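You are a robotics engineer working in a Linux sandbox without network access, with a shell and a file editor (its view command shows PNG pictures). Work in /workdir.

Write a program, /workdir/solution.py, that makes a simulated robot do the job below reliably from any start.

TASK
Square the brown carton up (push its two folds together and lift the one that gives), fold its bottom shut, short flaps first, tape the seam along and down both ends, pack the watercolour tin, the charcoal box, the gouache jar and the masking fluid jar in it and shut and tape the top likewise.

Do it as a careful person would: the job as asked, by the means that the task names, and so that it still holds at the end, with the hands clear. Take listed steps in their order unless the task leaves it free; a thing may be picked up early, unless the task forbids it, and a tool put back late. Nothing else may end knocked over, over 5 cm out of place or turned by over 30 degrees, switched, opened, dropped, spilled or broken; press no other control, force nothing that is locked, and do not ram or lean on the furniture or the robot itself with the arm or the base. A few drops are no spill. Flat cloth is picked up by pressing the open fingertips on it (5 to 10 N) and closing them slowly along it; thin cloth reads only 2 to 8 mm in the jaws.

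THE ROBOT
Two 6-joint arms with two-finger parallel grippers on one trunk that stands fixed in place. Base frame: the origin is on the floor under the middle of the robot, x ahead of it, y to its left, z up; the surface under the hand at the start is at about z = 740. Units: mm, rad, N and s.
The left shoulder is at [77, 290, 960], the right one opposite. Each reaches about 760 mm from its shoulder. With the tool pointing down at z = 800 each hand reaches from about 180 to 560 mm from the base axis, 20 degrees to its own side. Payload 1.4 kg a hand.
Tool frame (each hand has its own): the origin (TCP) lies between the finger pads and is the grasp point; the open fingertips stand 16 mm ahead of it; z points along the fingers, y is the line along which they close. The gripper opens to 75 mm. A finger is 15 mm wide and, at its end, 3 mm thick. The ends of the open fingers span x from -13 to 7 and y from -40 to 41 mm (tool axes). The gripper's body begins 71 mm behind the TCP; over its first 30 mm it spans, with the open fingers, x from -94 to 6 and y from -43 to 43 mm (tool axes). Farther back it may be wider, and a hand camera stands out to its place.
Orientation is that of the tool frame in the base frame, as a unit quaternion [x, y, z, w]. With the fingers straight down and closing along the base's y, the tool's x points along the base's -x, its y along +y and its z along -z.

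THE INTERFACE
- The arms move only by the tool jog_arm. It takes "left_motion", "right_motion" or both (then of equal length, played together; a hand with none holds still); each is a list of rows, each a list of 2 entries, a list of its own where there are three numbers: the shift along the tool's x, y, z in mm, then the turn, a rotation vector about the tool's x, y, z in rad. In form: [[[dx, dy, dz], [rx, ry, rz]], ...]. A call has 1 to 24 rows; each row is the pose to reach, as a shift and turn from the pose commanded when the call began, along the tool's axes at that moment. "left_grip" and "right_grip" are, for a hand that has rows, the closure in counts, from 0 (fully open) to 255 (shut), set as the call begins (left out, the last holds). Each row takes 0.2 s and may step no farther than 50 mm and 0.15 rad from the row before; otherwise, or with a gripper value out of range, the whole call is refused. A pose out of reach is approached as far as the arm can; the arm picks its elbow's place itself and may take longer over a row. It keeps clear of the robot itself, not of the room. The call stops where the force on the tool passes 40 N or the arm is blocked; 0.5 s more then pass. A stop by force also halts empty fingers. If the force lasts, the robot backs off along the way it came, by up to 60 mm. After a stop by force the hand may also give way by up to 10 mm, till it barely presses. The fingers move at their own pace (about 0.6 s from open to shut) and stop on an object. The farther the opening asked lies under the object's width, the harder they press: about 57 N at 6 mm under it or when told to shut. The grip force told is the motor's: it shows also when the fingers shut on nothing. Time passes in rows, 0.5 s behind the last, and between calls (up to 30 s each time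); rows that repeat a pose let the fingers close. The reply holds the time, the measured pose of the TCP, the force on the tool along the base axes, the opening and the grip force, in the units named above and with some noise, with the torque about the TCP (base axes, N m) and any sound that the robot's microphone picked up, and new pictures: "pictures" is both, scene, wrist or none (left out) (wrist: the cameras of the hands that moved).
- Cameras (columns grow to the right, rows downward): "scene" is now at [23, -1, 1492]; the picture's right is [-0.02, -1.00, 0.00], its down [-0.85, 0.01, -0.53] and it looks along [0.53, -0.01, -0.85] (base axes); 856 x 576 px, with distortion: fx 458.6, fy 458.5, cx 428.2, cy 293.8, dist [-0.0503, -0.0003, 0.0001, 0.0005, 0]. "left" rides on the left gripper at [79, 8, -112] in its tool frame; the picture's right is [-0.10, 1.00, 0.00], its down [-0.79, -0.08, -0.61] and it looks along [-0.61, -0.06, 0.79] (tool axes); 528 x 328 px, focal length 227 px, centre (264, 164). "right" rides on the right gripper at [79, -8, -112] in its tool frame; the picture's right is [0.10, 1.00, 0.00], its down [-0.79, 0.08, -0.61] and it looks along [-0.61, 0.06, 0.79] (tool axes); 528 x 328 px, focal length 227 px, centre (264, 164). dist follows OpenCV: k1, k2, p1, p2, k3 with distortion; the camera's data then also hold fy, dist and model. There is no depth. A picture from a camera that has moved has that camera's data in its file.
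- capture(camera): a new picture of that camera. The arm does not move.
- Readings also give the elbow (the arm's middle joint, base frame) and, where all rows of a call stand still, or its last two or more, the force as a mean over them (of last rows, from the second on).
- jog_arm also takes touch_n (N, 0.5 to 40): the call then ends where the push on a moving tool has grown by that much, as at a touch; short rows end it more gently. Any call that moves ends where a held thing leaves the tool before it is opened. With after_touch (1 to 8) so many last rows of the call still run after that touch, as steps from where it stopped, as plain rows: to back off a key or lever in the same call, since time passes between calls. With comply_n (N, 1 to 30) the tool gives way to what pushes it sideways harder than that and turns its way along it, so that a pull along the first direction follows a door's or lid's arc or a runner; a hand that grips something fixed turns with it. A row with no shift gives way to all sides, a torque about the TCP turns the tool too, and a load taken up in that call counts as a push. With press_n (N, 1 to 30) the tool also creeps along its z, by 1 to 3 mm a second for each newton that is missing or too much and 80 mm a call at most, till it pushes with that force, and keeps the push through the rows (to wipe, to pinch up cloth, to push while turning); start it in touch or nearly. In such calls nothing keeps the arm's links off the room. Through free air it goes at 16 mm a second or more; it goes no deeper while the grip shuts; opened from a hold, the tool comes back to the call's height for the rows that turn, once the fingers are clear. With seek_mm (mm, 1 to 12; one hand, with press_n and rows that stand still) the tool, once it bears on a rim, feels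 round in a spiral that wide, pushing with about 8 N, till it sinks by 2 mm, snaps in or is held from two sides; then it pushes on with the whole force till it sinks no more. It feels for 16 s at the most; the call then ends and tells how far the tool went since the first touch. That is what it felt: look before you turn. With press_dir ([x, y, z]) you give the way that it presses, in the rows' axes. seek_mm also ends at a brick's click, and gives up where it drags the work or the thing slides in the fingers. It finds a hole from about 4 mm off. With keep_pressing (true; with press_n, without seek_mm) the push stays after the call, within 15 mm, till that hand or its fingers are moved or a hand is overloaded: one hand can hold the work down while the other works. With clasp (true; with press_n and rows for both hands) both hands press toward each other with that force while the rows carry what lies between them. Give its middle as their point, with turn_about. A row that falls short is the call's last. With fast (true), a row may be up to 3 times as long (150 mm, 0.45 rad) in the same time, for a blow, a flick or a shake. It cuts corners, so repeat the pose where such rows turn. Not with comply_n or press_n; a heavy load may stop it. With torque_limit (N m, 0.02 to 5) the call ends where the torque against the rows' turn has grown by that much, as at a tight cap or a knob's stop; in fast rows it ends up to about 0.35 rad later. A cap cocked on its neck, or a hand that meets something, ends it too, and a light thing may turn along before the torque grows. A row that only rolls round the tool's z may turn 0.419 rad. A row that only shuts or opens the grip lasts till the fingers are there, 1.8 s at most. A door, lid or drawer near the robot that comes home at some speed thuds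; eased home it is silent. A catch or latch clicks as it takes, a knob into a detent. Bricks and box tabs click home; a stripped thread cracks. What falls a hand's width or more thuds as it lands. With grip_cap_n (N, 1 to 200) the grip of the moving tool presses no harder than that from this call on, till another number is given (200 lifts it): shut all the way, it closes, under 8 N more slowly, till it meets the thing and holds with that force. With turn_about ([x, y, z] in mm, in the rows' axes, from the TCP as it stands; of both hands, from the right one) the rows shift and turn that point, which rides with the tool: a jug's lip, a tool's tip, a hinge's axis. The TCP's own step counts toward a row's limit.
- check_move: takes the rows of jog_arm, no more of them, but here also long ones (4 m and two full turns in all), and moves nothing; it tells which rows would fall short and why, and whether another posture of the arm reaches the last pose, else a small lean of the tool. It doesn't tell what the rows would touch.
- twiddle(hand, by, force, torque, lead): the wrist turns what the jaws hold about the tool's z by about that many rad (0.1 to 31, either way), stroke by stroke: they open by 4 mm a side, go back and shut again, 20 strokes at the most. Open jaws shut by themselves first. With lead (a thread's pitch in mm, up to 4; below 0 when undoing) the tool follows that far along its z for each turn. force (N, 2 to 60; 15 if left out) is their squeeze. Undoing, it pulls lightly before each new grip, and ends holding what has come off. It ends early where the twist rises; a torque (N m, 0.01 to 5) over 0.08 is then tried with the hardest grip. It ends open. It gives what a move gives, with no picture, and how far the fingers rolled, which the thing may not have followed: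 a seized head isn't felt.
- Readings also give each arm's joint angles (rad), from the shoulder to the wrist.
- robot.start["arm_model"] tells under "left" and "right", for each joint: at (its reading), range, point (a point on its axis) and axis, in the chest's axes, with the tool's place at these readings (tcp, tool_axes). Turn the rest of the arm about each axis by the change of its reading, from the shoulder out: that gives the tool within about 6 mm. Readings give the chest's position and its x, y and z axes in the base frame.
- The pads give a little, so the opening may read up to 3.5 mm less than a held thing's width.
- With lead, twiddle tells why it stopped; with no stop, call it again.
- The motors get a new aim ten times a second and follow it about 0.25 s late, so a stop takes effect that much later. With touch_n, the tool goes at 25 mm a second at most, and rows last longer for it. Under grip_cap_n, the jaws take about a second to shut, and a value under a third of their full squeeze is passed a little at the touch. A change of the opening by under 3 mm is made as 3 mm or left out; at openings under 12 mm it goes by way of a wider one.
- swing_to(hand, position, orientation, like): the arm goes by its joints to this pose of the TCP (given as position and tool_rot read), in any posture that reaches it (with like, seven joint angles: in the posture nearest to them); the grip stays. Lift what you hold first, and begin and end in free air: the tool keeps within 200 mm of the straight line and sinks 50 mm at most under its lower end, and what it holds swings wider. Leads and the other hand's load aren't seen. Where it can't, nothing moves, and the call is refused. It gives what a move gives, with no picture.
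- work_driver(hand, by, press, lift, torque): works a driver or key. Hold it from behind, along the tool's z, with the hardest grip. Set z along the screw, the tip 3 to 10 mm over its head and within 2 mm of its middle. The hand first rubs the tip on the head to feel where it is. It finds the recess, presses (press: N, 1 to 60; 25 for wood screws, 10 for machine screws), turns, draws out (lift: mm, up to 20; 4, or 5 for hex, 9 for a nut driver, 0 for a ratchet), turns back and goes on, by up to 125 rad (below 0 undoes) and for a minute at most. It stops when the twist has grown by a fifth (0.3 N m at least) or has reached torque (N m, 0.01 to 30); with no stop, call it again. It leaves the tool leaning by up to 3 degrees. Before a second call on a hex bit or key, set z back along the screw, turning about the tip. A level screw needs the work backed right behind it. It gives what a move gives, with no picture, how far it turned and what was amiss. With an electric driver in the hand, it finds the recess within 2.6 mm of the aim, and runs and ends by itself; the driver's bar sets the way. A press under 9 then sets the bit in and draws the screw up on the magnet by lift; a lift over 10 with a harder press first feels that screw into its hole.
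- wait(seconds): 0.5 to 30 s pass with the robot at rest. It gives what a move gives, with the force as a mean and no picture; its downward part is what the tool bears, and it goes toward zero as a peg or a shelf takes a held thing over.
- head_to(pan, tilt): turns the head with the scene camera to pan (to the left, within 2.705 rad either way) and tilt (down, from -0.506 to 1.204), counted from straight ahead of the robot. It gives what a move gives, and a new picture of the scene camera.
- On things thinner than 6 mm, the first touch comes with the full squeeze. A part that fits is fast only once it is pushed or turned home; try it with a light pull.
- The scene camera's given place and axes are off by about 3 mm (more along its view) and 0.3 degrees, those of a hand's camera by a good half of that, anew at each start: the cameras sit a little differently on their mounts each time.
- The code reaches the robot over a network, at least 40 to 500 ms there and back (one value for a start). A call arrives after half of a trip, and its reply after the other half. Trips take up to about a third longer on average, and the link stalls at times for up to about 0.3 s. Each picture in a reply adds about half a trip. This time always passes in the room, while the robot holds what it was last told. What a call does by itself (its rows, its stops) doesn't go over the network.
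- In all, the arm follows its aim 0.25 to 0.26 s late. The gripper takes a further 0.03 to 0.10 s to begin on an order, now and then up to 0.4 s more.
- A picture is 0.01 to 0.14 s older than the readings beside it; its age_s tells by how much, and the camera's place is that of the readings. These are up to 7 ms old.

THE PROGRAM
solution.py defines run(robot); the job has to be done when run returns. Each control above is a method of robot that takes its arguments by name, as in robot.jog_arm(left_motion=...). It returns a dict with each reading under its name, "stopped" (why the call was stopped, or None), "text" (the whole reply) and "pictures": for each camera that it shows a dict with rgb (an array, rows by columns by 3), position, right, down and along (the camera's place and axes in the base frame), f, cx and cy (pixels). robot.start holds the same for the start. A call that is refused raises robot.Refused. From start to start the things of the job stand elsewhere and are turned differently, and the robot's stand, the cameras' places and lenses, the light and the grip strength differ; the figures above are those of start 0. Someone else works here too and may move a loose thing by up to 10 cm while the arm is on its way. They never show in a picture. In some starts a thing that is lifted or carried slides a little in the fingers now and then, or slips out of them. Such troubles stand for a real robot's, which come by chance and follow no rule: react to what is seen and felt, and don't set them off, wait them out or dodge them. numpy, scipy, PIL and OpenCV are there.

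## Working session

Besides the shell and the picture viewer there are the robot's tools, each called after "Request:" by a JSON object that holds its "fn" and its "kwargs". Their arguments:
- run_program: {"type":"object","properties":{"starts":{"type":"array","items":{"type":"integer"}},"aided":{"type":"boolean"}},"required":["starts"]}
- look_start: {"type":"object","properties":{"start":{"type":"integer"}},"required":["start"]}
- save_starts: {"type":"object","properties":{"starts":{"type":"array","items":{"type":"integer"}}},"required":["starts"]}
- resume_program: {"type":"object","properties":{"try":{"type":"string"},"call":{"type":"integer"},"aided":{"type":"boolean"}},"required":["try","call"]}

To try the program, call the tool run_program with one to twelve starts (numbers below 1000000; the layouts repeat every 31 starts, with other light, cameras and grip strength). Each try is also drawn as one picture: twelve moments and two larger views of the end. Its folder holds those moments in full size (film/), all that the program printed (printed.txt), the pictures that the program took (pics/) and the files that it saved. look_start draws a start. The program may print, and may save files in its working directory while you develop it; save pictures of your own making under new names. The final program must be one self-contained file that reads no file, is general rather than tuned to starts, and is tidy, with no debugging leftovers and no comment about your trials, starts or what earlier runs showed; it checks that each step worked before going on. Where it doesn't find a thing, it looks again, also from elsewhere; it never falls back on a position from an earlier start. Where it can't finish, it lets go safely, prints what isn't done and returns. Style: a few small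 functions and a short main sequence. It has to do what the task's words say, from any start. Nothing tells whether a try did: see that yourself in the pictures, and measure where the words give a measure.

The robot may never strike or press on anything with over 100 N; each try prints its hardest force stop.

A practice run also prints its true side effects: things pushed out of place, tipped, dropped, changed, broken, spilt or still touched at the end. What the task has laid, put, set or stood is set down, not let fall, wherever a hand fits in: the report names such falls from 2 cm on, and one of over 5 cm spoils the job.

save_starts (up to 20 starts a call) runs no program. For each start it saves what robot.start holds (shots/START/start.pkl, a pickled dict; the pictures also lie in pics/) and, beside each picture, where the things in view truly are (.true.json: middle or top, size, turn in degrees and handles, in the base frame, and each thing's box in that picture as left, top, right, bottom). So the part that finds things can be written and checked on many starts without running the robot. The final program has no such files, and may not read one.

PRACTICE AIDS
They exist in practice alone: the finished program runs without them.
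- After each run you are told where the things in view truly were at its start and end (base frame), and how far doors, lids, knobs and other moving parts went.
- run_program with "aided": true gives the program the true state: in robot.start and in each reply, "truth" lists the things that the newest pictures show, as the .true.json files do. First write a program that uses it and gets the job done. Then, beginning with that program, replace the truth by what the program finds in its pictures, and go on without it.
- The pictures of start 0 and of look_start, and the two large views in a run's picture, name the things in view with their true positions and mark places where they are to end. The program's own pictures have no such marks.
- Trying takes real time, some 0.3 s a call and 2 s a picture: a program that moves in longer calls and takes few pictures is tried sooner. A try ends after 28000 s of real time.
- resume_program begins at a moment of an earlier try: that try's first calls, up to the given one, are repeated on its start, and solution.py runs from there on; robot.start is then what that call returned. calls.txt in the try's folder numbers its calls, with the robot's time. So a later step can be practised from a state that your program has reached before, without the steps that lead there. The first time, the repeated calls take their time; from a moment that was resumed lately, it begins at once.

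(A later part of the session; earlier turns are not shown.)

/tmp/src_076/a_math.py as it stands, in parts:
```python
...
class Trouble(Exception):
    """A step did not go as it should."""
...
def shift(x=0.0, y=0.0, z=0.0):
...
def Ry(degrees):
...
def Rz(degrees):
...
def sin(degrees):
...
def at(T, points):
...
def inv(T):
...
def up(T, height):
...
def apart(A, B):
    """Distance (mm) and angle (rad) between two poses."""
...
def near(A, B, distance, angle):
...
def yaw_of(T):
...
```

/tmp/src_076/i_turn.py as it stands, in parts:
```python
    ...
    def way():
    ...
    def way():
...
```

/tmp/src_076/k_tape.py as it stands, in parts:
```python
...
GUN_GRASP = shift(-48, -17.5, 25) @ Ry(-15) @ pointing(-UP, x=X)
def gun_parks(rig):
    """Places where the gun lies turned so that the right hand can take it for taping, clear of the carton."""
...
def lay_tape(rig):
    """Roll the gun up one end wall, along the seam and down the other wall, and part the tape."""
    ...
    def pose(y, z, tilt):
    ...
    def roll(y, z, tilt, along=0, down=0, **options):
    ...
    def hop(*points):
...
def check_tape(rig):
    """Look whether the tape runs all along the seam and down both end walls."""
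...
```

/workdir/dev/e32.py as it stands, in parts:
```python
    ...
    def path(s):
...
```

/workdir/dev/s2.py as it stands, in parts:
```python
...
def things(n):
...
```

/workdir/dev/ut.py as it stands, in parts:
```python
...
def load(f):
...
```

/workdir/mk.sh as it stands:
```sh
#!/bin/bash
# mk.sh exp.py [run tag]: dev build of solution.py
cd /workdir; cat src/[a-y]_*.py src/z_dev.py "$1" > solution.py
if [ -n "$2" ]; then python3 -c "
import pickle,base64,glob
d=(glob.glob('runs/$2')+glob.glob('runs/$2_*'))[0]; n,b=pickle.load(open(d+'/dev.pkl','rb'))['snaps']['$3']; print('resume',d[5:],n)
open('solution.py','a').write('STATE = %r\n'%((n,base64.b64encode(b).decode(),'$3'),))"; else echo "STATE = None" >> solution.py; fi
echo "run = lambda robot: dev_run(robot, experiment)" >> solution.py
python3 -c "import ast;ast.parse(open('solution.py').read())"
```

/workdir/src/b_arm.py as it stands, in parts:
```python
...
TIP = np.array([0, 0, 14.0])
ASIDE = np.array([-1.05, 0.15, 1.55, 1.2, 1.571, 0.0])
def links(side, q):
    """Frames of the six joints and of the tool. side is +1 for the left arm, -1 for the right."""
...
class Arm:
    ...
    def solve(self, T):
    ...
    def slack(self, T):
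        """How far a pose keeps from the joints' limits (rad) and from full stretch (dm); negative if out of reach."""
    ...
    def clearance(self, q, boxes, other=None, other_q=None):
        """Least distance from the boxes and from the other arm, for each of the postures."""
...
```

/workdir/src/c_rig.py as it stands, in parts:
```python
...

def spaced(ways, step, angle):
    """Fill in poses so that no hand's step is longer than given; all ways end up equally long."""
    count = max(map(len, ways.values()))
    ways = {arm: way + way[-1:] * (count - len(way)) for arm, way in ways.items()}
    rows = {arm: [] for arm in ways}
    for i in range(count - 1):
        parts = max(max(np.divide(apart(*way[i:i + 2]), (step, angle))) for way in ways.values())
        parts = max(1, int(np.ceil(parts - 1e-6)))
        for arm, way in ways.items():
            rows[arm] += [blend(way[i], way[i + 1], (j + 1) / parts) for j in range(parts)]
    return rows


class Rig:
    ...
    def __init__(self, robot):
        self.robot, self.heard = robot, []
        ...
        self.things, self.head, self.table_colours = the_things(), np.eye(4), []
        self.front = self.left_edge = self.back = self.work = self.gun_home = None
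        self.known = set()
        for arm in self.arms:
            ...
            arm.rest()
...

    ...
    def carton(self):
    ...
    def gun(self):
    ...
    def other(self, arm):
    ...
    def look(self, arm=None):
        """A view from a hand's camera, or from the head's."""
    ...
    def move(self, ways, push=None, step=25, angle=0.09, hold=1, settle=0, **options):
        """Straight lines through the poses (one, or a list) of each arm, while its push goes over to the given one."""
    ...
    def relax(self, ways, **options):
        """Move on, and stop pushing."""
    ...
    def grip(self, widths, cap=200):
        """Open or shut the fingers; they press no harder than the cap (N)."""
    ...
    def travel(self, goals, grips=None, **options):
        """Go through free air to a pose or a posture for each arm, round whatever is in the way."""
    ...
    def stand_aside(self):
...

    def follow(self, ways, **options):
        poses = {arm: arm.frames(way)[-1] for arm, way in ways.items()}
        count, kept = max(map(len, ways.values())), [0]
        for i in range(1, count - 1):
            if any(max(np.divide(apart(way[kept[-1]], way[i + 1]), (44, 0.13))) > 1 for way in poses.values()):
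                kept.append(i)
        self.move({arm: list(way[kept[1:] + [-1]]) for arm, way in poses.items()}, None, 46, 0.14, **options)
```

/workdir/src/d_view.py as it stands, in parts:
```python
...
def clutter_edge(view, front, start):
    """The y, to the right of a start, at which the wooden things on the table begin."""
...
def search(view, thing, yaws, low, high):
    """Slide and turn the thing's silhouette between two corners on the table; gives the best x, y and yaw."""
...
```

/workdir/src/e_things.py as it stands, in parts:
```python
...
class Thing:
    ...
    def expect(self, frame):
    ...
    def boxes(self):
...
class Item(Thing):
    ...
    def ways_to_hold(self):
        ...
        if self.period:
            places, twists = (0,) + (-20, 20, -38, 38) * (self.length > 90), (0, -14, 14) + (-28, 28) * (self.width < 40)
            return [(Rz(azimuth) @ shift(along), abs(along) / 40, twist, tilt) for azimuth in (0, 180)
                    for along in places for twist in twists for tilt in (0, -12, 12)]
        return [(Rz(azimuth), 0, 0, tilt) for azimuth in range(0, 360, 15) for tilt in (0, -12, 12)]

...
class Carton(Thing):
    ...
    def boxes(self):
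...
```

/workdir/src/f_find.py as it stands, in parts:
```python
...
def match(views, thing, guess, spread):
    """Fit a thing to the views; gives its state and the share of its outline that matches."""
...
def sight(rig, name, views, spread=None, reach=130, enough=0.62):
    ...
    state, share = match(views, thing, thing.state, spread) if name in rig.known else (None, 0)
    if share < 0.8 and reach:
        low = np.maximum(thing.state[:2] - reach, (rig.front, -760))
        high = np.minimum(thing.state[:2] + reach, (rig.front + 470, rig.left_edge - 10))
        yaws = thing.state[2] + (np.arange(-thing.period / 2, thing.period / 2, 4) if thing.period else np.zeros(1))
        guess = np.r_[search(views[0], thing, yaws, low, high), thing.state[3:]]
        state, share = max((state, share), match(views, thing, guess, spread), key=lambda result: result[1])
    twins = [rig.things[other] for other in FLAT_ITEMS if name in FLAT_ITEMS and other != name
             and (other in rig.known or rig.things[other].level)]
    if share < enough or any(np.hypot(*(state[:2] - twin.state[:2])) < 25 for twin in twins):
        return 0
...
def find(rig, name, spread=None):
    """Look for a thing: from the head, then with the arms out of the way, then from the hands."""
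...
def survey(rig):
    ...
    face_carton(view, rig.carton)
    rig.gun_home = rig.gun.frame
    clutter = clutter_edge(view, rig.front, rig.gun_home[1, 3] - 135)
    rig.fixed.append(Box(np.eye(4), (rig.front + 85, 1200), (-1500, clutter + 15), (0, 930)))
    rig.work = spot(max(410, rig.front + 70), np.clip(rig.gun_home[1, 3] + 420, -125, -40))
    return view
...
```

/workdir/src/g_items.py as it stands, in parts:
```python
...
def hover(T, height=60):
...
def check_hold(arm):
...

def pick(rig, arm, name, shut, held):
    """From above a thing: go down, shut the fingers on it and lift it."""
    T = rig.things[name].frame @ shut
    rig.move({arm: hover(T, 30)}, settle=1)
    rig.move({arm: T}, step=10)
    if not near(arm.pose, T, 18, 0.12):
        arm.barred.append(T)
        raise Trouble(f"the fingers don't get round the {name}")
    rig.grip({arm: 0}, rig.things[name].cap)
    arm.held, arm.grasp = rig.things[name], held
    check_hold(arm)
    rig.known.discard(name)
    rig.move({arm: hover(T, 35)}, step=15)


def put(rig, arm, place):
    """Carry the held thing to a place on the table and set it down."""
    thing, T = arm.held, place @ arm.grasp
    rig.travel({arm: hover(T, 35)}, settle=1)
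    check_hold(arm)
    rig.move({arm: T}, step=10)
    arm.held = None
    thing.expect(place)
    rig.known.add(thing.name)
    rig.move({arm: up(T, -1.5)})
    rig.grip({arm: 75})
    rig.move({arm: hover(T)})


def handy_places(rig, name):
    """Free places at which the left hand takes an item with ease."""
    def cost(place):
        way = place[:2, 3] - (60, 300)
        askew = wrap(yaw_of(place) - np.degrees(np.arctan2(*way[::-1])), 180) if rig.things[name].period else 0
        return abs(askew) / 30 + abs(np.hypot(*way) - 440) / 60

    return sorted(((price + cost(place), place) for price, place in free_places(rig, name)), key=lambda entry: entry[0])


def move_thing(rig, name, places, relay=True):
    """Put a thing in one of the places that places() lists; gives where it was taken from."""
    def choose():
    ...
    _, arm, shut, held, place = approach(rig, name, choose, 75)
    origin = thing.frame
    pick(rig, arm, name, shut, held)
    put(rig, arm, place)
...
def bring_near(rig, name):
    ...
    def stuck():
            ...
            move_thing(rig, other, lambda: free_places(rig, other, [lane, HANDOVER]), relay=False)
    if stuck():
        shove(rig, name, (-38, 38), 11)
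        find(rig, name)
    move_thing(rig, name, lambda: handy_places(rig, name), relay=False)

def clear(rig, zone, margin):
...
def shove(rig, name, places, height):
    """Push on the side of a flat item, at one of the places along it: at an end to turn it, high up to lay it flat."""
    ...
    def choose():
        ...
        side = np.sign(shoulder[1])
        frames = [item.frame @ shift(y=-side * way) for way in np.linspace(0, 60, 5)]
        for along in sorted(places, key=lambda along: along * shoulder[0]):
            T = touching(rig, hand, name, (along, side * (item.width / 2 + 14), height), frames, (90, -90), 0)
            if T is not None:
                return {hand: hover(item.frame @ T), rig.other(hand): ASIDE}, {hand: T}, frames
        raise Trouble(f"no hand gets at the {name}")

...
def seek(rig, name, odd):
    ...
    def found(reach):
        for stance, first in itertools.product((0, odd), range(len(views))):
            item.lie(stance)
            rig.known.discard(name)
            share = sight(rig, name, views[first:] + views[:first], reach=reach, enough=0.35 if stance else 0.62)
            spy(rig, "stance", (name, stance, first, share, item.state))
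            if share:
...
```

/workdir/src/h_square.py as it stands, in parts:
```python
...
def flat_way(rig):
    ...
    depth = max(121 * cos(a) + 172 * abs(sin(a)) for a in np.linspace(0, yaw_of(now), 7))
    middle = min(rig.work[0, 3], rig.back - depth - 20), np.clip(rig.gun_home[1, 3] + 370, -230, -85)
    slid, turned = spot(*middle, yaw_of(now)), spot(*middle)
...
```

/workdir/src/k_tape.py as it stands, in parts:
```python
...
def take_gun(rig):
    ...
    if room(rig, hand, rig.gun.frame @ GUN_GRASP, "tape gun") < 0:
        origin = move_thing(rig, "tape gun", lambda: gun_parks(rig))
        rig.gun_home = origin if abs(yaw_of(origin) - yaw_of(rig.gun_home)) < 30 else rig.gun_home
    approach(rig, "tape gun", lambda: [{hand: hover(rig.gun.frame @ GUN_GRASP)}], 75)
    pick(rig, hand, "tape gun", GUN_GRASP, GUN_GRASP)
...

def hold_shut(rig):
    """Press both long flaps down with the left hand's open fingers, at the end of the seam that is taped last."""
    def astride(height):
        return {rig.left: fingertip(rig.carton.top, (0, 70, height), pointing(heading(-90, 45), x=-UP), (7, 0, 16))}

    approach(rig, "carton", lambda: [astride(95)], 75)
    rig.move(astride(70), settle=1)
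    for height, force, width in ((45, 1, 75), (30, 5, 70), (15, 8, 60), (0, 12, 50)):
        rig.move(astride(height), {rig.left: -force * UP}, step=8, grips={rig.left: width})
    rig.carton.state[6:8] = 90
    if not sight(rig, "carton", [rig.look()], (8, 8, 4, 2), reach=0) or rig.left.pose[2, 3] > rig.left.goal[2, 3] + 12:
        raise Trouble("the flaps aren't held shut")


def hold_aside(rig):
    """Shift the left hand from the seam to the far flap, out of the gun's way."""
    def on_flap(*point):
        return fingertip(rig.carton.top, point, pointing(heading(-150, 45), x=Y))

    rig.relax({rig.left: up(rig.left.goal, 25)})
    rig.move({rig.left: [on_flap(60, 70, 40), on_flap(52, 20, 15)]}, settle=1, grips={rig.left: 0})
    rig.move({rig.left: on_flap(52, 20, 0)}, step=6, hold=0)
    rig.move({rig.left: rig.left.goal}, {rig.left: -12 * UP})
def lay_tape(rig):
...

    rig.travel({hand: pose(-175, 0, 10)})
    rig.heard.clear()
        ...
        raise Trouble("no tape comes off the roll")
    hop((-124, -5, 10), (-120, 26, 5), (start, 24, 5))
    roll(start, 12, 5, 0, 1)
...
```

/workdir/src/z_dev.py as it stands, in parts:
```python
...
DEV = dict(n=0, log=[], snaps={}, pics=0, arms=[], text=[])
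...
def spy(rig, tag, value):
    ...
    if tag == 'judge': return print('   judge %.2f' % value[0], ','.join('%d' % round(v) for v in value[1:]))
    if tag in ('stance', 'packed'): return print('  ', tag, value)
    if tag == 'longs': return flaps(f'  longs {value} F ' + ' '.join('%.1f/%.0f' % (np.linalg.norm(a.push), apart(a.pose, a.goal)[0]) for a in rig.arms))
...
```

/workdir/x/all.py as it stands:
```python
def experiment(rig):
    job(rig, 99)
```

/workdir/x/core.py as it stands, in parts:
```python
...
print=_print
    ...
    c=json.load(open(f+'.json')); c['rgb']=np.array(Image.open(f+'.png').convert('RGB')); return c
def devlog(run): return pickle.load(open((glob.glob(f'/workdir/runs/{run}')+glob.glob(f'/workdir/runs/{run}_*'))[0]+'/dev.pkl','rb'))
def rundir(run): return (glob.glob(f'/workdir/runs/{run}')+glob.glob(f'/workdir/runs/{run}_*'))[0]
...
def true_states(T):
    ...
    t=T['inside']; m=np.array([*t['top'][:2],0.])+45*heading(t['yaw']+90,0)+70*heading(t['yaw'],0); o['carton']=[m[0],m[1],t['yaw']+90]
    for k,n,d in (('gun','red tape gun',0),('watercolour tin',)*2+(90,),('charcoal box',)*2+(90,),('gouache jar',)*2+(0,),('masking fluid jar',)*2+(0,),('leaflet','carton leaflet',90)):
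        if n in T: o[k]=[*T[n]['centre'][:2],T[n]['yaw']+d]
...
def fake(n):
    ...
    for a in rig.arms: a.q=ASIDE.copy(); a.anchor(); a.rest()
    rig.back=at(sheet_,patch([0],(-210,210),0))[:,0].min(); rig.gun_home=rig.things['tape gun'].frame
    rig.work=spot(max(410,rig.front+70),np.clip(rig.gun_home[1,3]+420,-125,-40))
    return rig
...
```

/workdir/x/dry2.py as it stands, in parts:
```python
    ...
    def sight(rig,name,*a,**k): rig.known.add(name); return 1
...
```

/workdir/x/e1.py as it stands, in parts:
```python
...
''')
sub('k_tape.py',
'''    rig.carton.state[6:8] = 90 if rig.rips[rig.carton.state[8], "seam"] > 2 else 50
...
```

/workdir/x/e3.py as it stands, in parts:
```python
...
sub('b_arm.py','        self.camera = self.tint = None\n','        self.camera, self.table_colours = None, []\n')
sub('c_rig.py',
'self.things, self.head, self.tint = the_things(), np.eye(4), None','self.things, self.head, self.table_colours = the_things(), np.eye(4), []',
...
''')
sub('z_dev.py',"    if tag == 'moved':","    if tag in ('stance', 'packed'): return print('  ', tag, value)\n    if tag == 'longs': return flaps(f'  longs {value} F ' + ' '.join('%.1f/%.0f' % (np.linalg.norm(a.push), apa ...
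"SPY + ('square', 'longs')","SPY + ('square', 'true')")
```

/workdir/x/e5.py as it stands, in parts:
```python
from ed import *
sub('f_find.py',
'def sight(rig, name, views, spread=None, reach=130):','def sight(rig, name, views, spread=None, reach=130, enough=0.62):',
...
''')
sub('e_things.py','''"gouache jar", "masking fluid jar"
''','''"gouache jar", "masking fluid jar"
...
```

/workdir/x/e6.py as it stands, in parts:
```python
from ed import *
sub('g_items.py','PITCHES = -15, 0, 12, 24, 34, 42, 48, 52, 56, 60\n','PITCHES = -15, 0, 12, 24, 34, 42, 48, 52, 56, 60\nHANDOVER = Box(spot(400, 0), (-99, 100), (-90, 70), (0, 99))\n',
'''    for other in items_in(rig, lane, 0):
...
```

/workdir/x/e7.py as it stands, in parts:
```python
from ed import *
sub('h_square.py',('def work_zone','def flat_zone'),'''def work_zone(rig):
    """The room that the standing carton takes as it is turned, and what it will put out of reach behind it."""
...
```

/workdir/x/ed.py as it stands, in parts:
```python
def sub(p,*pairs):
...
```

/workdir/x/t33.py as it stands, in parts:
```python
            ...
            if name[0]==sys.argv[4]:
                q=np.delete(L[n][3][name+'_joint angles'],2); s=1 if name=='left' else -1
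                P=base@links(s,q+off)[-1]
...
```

```bash
cd /workdir/x; cat > t35.py <<'E'
# relative pose change over a hold (true hand unknown, so includes calibration differences)
from core import *
I=lambda v:','.join('%d'%round(x) for x in v)
for d in sorted(sum((glob.glob('/workdir/runs/'+p) for p in sys.argv[1:]),[])):
    D=pickle.load(open(d+'/dev.pkl','rb')); L=D['log']; cal={}
    for n,A in D['arms']:
        for a in A: cal[n,a[0]]=a[7],a[8]
    held={}; out=[]
    for n,k,kw,r in L:
        T={t['name']:t for t in r.get('truth',[]) if any(w in t['name'] for w in ('tin','jar','charcoal','gun'))}
        for h in ('left','right'):
            if (n,h) not in cal: continue
            H=cal[n,h][1]@links(1 if h=='left' else -1,np.delete(r[h+'_joint angles'],2)+cal[n,h][0])[-1]
            if kw.get(h+'_grip')==255 and 18<r[h+'_width']<56 and T:
                nm=min(T,key=lambda k:np.linalg.norm(np.array(T[k]['centre'])-H[:3,3])); held[h]=[nm,at(inv(H),T[nm]['centre']),None]
            elif h in held:
                nm,rel,last=held[h]
                if h+'_grip' in kw or r.get('stopped'):
                    if last is not None: out.append('%s %s'%(nm.replace('red tape ','')[:3],I(last-rel)))
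                    del held[h]
                elif nm in T: held[h][2]=at(inv(H),T[nm]['centre'])
    print(os.path.basename(d)[2:],' | '.join(out))
E
python3 t35.py '077*' '076_start3' '076_start19' '076_start22'
```

```text
6_start19 gou -1,2,0 | wat 0,4,0 | mas 0,1,0 | gun -1,-6,1 | gun 1,0,0 | wat 0,1,1 | wat -7,1,-5 | cha 1,1,1 | cha 4,3,-2 | gou 0,1,0 | gou 3,6,-4 | mas -1,2,0 | mas -5,3,-2 | gun 0,1,0 | gun 3,4,0
6_start22 cha -2,1,-1 | gou -3,0,0 | wat -1,-2,-3 | mas -4,3,-2 | gun -2,-3,0 | gun 2,0,4 | wat -4,-1,3 | wat -2,2,-3 | cha 2,0,2 | cha -2,0,0 | cha -1,-2,-1 | gou -2,0,3 | gou 4,2,-2 | mas 1,3,1 | mas -1,1,-1 | gun 1,1,0 | gun 0,3,0
6_start3 wat 0,1,0 | mas 0,-4,5 | gun 1,1,-1 | wat 0,1,0 | wat 1,3,-2 | cha 3,0,0 | cha 0,1,-3 | gou -1,-5,-2 | gou 0,2,-3 | mas -3,4,-5 | gun -3,-3,-1 | gun -1,0,1 | gun 4,2,1
7_start1 wat 3,2,2 | gun 0,-1,0 | gun 1,0,0 | wat 0,1,0 | wat -1,0,-1 | cha 2,1,1 | cha -2,2,-1 | gou 1,1,1 | gou -1,2,-2 | mas 1,0,0 | mas -2,0,-2 | gun 1,1,0 | gun 0,1,1
7_start11 cha -14,-6,0 | gou -9,6,18 | gun 1,0,0 | gou -3,3,3 | mas 2,2,0
7_start12 gou 1,2,-1 | wat 0,-6,0 | gun 0,1,1 | wat -1,1,-3 | cha 1,1,1 | cha -6,-1,-5 | gou 0,1,1 | gou -2,3,-5 | mas -1,-1,0 | mas -2,-1,-3 | gun 0,1,-1 | gun -1,-1,0
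7_start14 wat 1,3,-1 | cha 0,-1,0 | gun -4,-1,3 | gun -1,1,-1 | wat -1,-1,0 | wat 0,3,-2 | cha 1,0,-1 | cha 0,2,-1 | gou 1,0,1 | gou -2,1,-2 | mas -1,1,1 | mas -1,0,-3 | gun 0,0,0 | gun 6,1,-1
7_start2 wat 0,-1,0 | gou -1,1,-4 | gun -4,-1,0 | gun 2,1,6 | wat 2,0,1 | wat -1,1,-3 | cha -1,2,0 | cha 1,4,-3
7_start20 cha 0,-4,-1 | mas -2,-1,-1 | wat -2,-1,0 | gou 0,0,2 | gun -2,0,1 | gun 3,-1,1 | wat 0,0,-1 | wat 1,5,-2 | cha 1,0,0 | cha -1,-1,-1 | gou 2,2,-2 | mas 1,1,0 | mas 0,-1,2 | mas 0,-3,-1 | gun 0,0,1 | gun -1,0,1
7_start24 wat -2,-3,-2 | cha 1,-1,-1 | mas -4,-3,6 | gun 1,-3,3
7_start25 cha -6,1,1 | gun -4,1,1 | gun 5,1,7 | wat 2,1,0 | wat 2,3,-4 | cha 0,2,1 | cha 4,2,-4 | gou 3,3,0 | gou 3,3,-2 | mas 3,1,0 | mas 5,3,-2 | gun 1,-1,2 | gun 5,0,2 | gun 3,-4,0
7_start6 cha 0,3,0 | wat -2,1,0 | gou -2,0,-1 | gun -10,-10,-1 | gun 0,2,3 | wat -1,2,1 | wat -5,1,-7 | cha 1,-1,1 | cha -4,0,-3 | gou -1,-1,1 | gou 3,6,-5 | mas 0,1,1 | mas -4,0,-2 | gun 4,1,2 | gun 5,3,0
7_start8 cha 1,-1,5 | gou -3,3,1 | wat 1,-1,0 | gun -4,0,1 | gun 1,2,5 | gun 1,0,1 | wat -1,-1,-1 | wat -1,0,-3 | cha 2,1,3 | cha -2,0,1 | gou 1,0,0 | gou 2,2,-4 | mas -2,1,0 | mas 3,-1,-2 | gun 0,2,2 | gun 4,-1,0
```

```bash
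cd /workdir/x; cat > e8.py <<'E'
from ed import sub
sub('c_rig.py',
'''def spaced(ways, step, angle):
    """Fill in poses so that no hand's step is longer than given; all ways end up equally long."""
''','''def spaced(ways, step, angle):
    """Fill in poses so that no hand's step is longer than given, and shorter where the arm is nearly stretched;
    all ways end up equally long."""
    def steps(arm, A, B):
        return max(*np.divide(apart(A, B), (step, angle)), abs(arm.solve(A)[2] - arm.solve(B)[2]) * 150 / step)

''',
'''        parts = max(max(np.divide(apart(*way[i:i + 2]), (step, angle))) for way in ways.values())
        parts = max(1, int(np.ceil(parts - 1e-6)))
''','''        parts = max(1, int(np.ceil(max(steps(arm, *way[i:i + 2]) for arm, way in ways.items()) - 1e-6)))
''',
'''self.front = self.left_edge = self.back = self.work = self.gun_home = None
        self.known = set()''','''self.front = self.left_edge = self.back = self.work = None
        self.known, self.homes = set(), {}''',
('    def follow(self, ways',None),'''    def follow(self, ways, **options):
        """Go through closely spaced postures; with a thing in the hand, at half the pace."""
        poses = {arm: arm.frames(way)[-1] for arm, way in ways.items()}
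        pace = np.array([46, 0.14]) / (1 + any(arm.held for arm in ways))
        count, kept = max(map(len, ways.values())), [0]
        for i in range(1, count - 1):
            if not all(near(way[kept[-1]], way[i + 1], *0.95 * pace) for way in poses.values()):
                kept.append(i)
        self.move({arm: list(way[kept[1:] + [-1]]) for arm, way in poses.items()}, None, *pace, **options)

''')
sub('e_things.py',
'''            places, twists = (0,) + (-20, 20, -38, 38) * (self.length > 90), (0, -14, 14) + (-28, 28) * (self.width < 40)
            return [(Rz(azimuth) @ shift(along), abs(along) / 40, twist, tilt) for azimuth in (0, 180)
                    for along in places for twist in twists for tilt in (0, -12, 12)]
''','''            places, most = (0,) + (-20, 20, -38, 38) * (self.length > 90), 28 if self.width < 40 else 21
            return [(Rz(azimuth) @ shift(along), abs(along) / 40, twist, tilt) for azimuth in (0, 180)
                    for along in places for twist in (0, -14, 14, -most, most) for tilt in (0, -12, 12)]
''')
sub('f_find.py',
('    if share < 0.8 and reach:','    twins = '),'''    low = np.maximum(thing.state[:2] - reach, (rig.front, -760))
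    high = np.minimum(thing.state[:2] + reach, (rig.front + 470, rig.left_edge - 10))
    yaws = thing.state[2] + (np.arange(-thing.period / 2, thing.period / 2, 4) if thing.period else np.zeros(1))
    for view in views:
        if share < 0.8 and reach:
            guess = np.r_[search(view, thing, yaws, low, high), thing.state[3:]]
            state, share = max((state, share), match(views, thing, guess, spread), key=lambda result: result[1])
''',
'''    rig.gun_home = rig.gun.frame
    clutter = clutter_edge(view, rig.front, rig.gun_home[1, 3] - 135)''','''    clutter = clutter_edge(view, rig.front, rig.gun.state[1] - 135)''',
'rig.gun_home[1, 3] + 420','rig.gun.state[1] + 420')
sub('h_square.py','rig.gun_home[1, 3] + 370','rig.gun.state[1] + 370')
sub('g_items.py',
('def pick(rig','def handy_places'),'''def pick(rig, arm, name, shut, held):
    """From above a thing: take a last look, go down, shut the fingers on it and lift it."""
    thing = rig.things[name]
    before = thing.frame
    rig.move({arm: hover(before @ shut, 32)}, settle=1)
    share = sight(rig, name, [rig.look(arm), rig.look()])
    spy(rig, "last look", (name, share, *apart(before, thing.frame)))
    if not near(before, thing.frame, 14, 0.2):
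        raise Trouble(f"the {name} has been moved")
    T = thing.frame @ shut
    rig.homes.setdefault(name, thing.frame)
    rig.move({arm: [hover(T, 28), T]}, step=10)
    if not near(arm.pose, T, 18, 0.12):
        arm.barred.append(T)
        raise Trouble(f"the fingers don't get round the {name}")
    rig.grip({arm: 0}, thing.cap)
    arm.held, arm.grasp = thing, held
    check_hold(arm)
    rig.known.discard(name)
    rig.move({arm: hover(T, 35)}, step=15)


def put(rig, arm, place):
    """Carry the held thing to a place on the table, set it down, and look how it lies."""
    thing, T = arm.held, place @ arm.grasp
    rig.travel({arm: hover(T, 35)}, settle=1)
    check_hold(arm)
    rig.move({arm: T}, step=10)
    arm.held = None
    thing.expect(place)
    rig.known.add(thing.name)
    rig.move({arm: up(T, -1.5)})
    rig.grip({arm: 75})
    rig.move({arm: hover(T)}, hold=2)
    share = sight(rig, thing.name, [rig.look(arm), rig.look()])
    spy(rig, "put look", (thing.name, share, *apart(place, thing.frame)))
    if not share:
        find(rig, thing.name)


''',
'''    """Put a thing in one of the places that places() lists; gives where it was taken from."""''','''    """Put a thing in one of the places that places() lists."""''',
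'''    origin = thing.frame
''','',
'''    put(rig, arm, place)
    return origin
''','''    put(rig, arm, place)
''',
'''    if stuck():
        shove(rig, name, (-38, 38), 11)
        find(rig, name)
''','''    for _ in range(2):
        if stuck():
            shove(rig, name, (-44, 44), 11)
            rig.stand_aside()
            find(rig, name)
''',
'''        frames = [item.frame @ shift(y=-side * way) for way in np.linspace(0, 60, 5)]
        for along in sorted(places, key=lambda along: along * shoulder[0]):
''','''        for along, length in itertools.product(sorted(places, key=lambda along: along * shoulder[0]), (72, 56)):
            frames = [item.frame @ shift(-along * way / 130, -side * way) for way in np.linspace(0, length, 7)]
''',
'''rig.other(hand): ASIDE}, {hand: T}, frames
''','''rig.other(hand): ASIDE}, {hand: T}, frames[:-1]
''',
'''        for stance, first in itertools.product((0, odd), range(len(views))):''','''        for stance in 0, odd:''',
'''            share = sight(rig, name, views[first:] + views[:first], reach=reach, enough=0.35 if stance else 0.62)
            spy(rig, "stance", (name, stance, first, share, item.state))''','''            share = sight(rig, name, views, reach=reach, enough=0.35 if stance else 0.62)
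            spy(rig, "stance", (name, stance, share, item.state))''')
sub('k_tape.py',
'''        origin = move_thing(rig, "tape gun", lambda: gun_parks(rig))
        rig.gun_home = origin if abs(yaw_of(origin) - yaw_of(rig.gun_home)) < 30 else rig.gun_home
''','''        move_thing(rig, "tape gun", lambda: gun_parks(rig))
''',
'def hold_shut(rig):','''def gun_way(rig):
    """Poses that stand the gun up on its way to the carton, with its nose just over the table."""
    hand, lying, beside = rig.right, rig.gun.frame, rig.carton.frame @ shift(20, -205) @ Rz(180)
    swing = (yaw_of(beside) - yaw_of(lying)) % 360
    stages = [(lying @ Rz(swing * share), 50 * share) for share in (1 / 3, 2 / 3, 1)] + [(beside, 70)]
    poses = [frame @ shift(z=25 + 155 * sin(pitch)) @ Ry(pitch) @ GUN_GRASP for frame, pitch in stages]
    return [T for T in poses if hand.slack(T) > 0.03 and hand.clearance(hand.solve(T), rig.boxes()) > 8]


def hold_shut(rig):''',
('    rig.travel({hand: pose(-175, 0, 10)})','    hop((-124, -5, 10)'),'''    rig.travel({hand: pose(-170, -40, 10)})
    rig.heard.clear()
    for force in 5.5, 7.5:
        hop((-132, -48, 10))
        roll(-114, -48, 10, 1)
        start = roll(-114, -48, 10, force, hold=3)[1] + 19
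        for z in range(-16, 5, 4):
            if roll(-114, z, 10, force - 1)[2] > -12:
                break
        if "rip" in rig.heard:
            break
        hop((-132, -8, 10))
    else:
        raise Trouble("no tape comes off the roll")
''',
('    hold_shut(rig)\n    lay_tape',None),'''    hold_shut(rig)
    for T in gun_way(rig):
        rig.travel({rig.right: T}, hold=0)
    lay_tape(rig)
    rig.relax({rig.left: up(rig.left.goal, 60)})
    for T in gun_way(rig)[::-1]:
        rig.travel({rig.right: T}, hold=0)
    put(rig, rig.right, rig.gun.frame)
    rig.right.point = TIP
    check_tape(rig)


def return_gun(rig):
    home = rig.homes["tape gun"]
    places = sorted(((np.hypot(x, y) / 20 + abs(yaw) / 15, shift(x, y) @ home @ Rz(yaw))
                     for x, y, yaw in itertools.product((0, -10, 10), repeat=3)), key=lambda place: place[0])
    if not near(rig.gun.frame, home, 15, 0.2):
        move_thing(rig, "tape gun", lambda: places)
    rig.stand_aside()
    if not near(find(rig, "tape gun").frame, home, 32, 0.35):
        raise Trouble("the tape gun isn't back in its place")
''')
sub('z_dev.py',"if tag in ('stance', 'packed')","if tag in ('last look', 'put look'): return print('  ', tag, '#%d' % DEV['n'], value[0], '%.2f %.0f %.2f' % value[1:])\n    if tag in ('stance', 'packed')")
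E
python3 e8.py; sed -i "s/; rig.gun_home=rig.things\['tape gun'\].frame//; s/rig.gun_home\[1,3\]/rig.gun.state[1]/" core.py; grep -n gun_home ../src/*.py *.py | grep -v '^e[0-9]' | cut -c1-120; (timeout 280 python3 dry2.py 11 8 12 &  timeout 280 python3 dry2.py 24 2 27; wait) | cut -c1-900
```

```text
24 t=1079 cpu 39 1 pick l leaflet (2, [695, 24, 774]); 5 carry l trunk (4, [339, -25, 885]); 6 carry l trunk (4, [343, -21, 885]); 18 carry l trunk (-7, [294, -35, 814]); 18 lay_tape r trunk (-1, [210, 35, 931])
shove watercolour tin
11 t=1184 cpu 49 11 drag l water (-18, [751, 145, 761]); 13 travel r slack (0.01, [407, -201, 992]); 18 carry l trunk (-5, [304, -30, 814]); 18 lay_tape r trunk (-1, [220, 40, 931])
2 t=1082 cpu 38 5 carry l trunk (4, [339, -30, 885]); 6 carry l trunk (4, [343, -26, 885]); 18 carry l trunk (-7, [294, -40, 814]); 18 hop r leaflet (-7, [592, -257, 984]); 18 lay_tape r trunk (-1, [210, 30, 931])
8 t=1111 cpu 35 13 travel r slack (0.02, [405, -182, 991]); 14 travel r slack (0.02, [416, -177, 991]); 18 carry l trunk (-5, [304, -40, 814]); 18 lay_tape r trunk (-1, [220, 30, 931])
27 t=1055 cpu 33 13 travel r slack (0.02, [405, -183, 991]); 18 carry l trunk (-5, [304, 44, 814]); 18 lay_tape r trunk (-1, [220, 115, 931])
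12 t=1058 cpu 35 1 <lambda> r tape  (-3, [410, -391, 764]); 1 open_up r tape  (-3, [410, -388, 761]); 5 carry l trunk (4, [339, -30, 885]); 6 carry l trunk (4, [343, -26, 885]); 18 carry l trunk (-7, [294, -40, 814]); 18 lay_tape r trunk (-1, [210, 30, 931])
```

```bash
cd /workdir/x; sed -i 's/pose(-170, -40, 10)/pose(-150, -30, 10)/; s/shift(20, -205) @ Rz(180)/shift(0, -190) @ Rz(180)/' ../src/k_tape.py; (timeout 400 python3 dry2.py 2 3 5 13 &  timeout 400 python3 dry2.py 15 19 28 7; wait) | sed -E 's/[0-9]+ carry l trunk \([^)]*\);?//g' | cut -c1-600
```

```text
2 t=1080 cpu 39    18 lay_tape r trunk (-1, [210, 30, 931])
15 t=1132 cpu 45    18 lay_tape r trunk (-1, [210, 30, 931])
3 t=1041 cpu 31    18 lay_tape r trunk (-1, [210, 30, 931])
19 t=1053 cpu 36    18 lay_tape r trunk (-1, [210, 115, 931])
5 t=1036 cpu 30    18 lay_tape r trunk (-1, [210, 30, 931])
28 t=1109 cpu 37    18 lay_tape r trunk (-1, [210, 85, 931])
13 t=1112 cpu 39    18 lay_tape r trunk (-1, [210, 30, 931])
7 t=1082 cpu 30    18 lay_tape r trunk (-1, [210, 30, 931])
```

```bash
cd /workdir; ./mk.sh x/all.py
```

```text
(no output)
```

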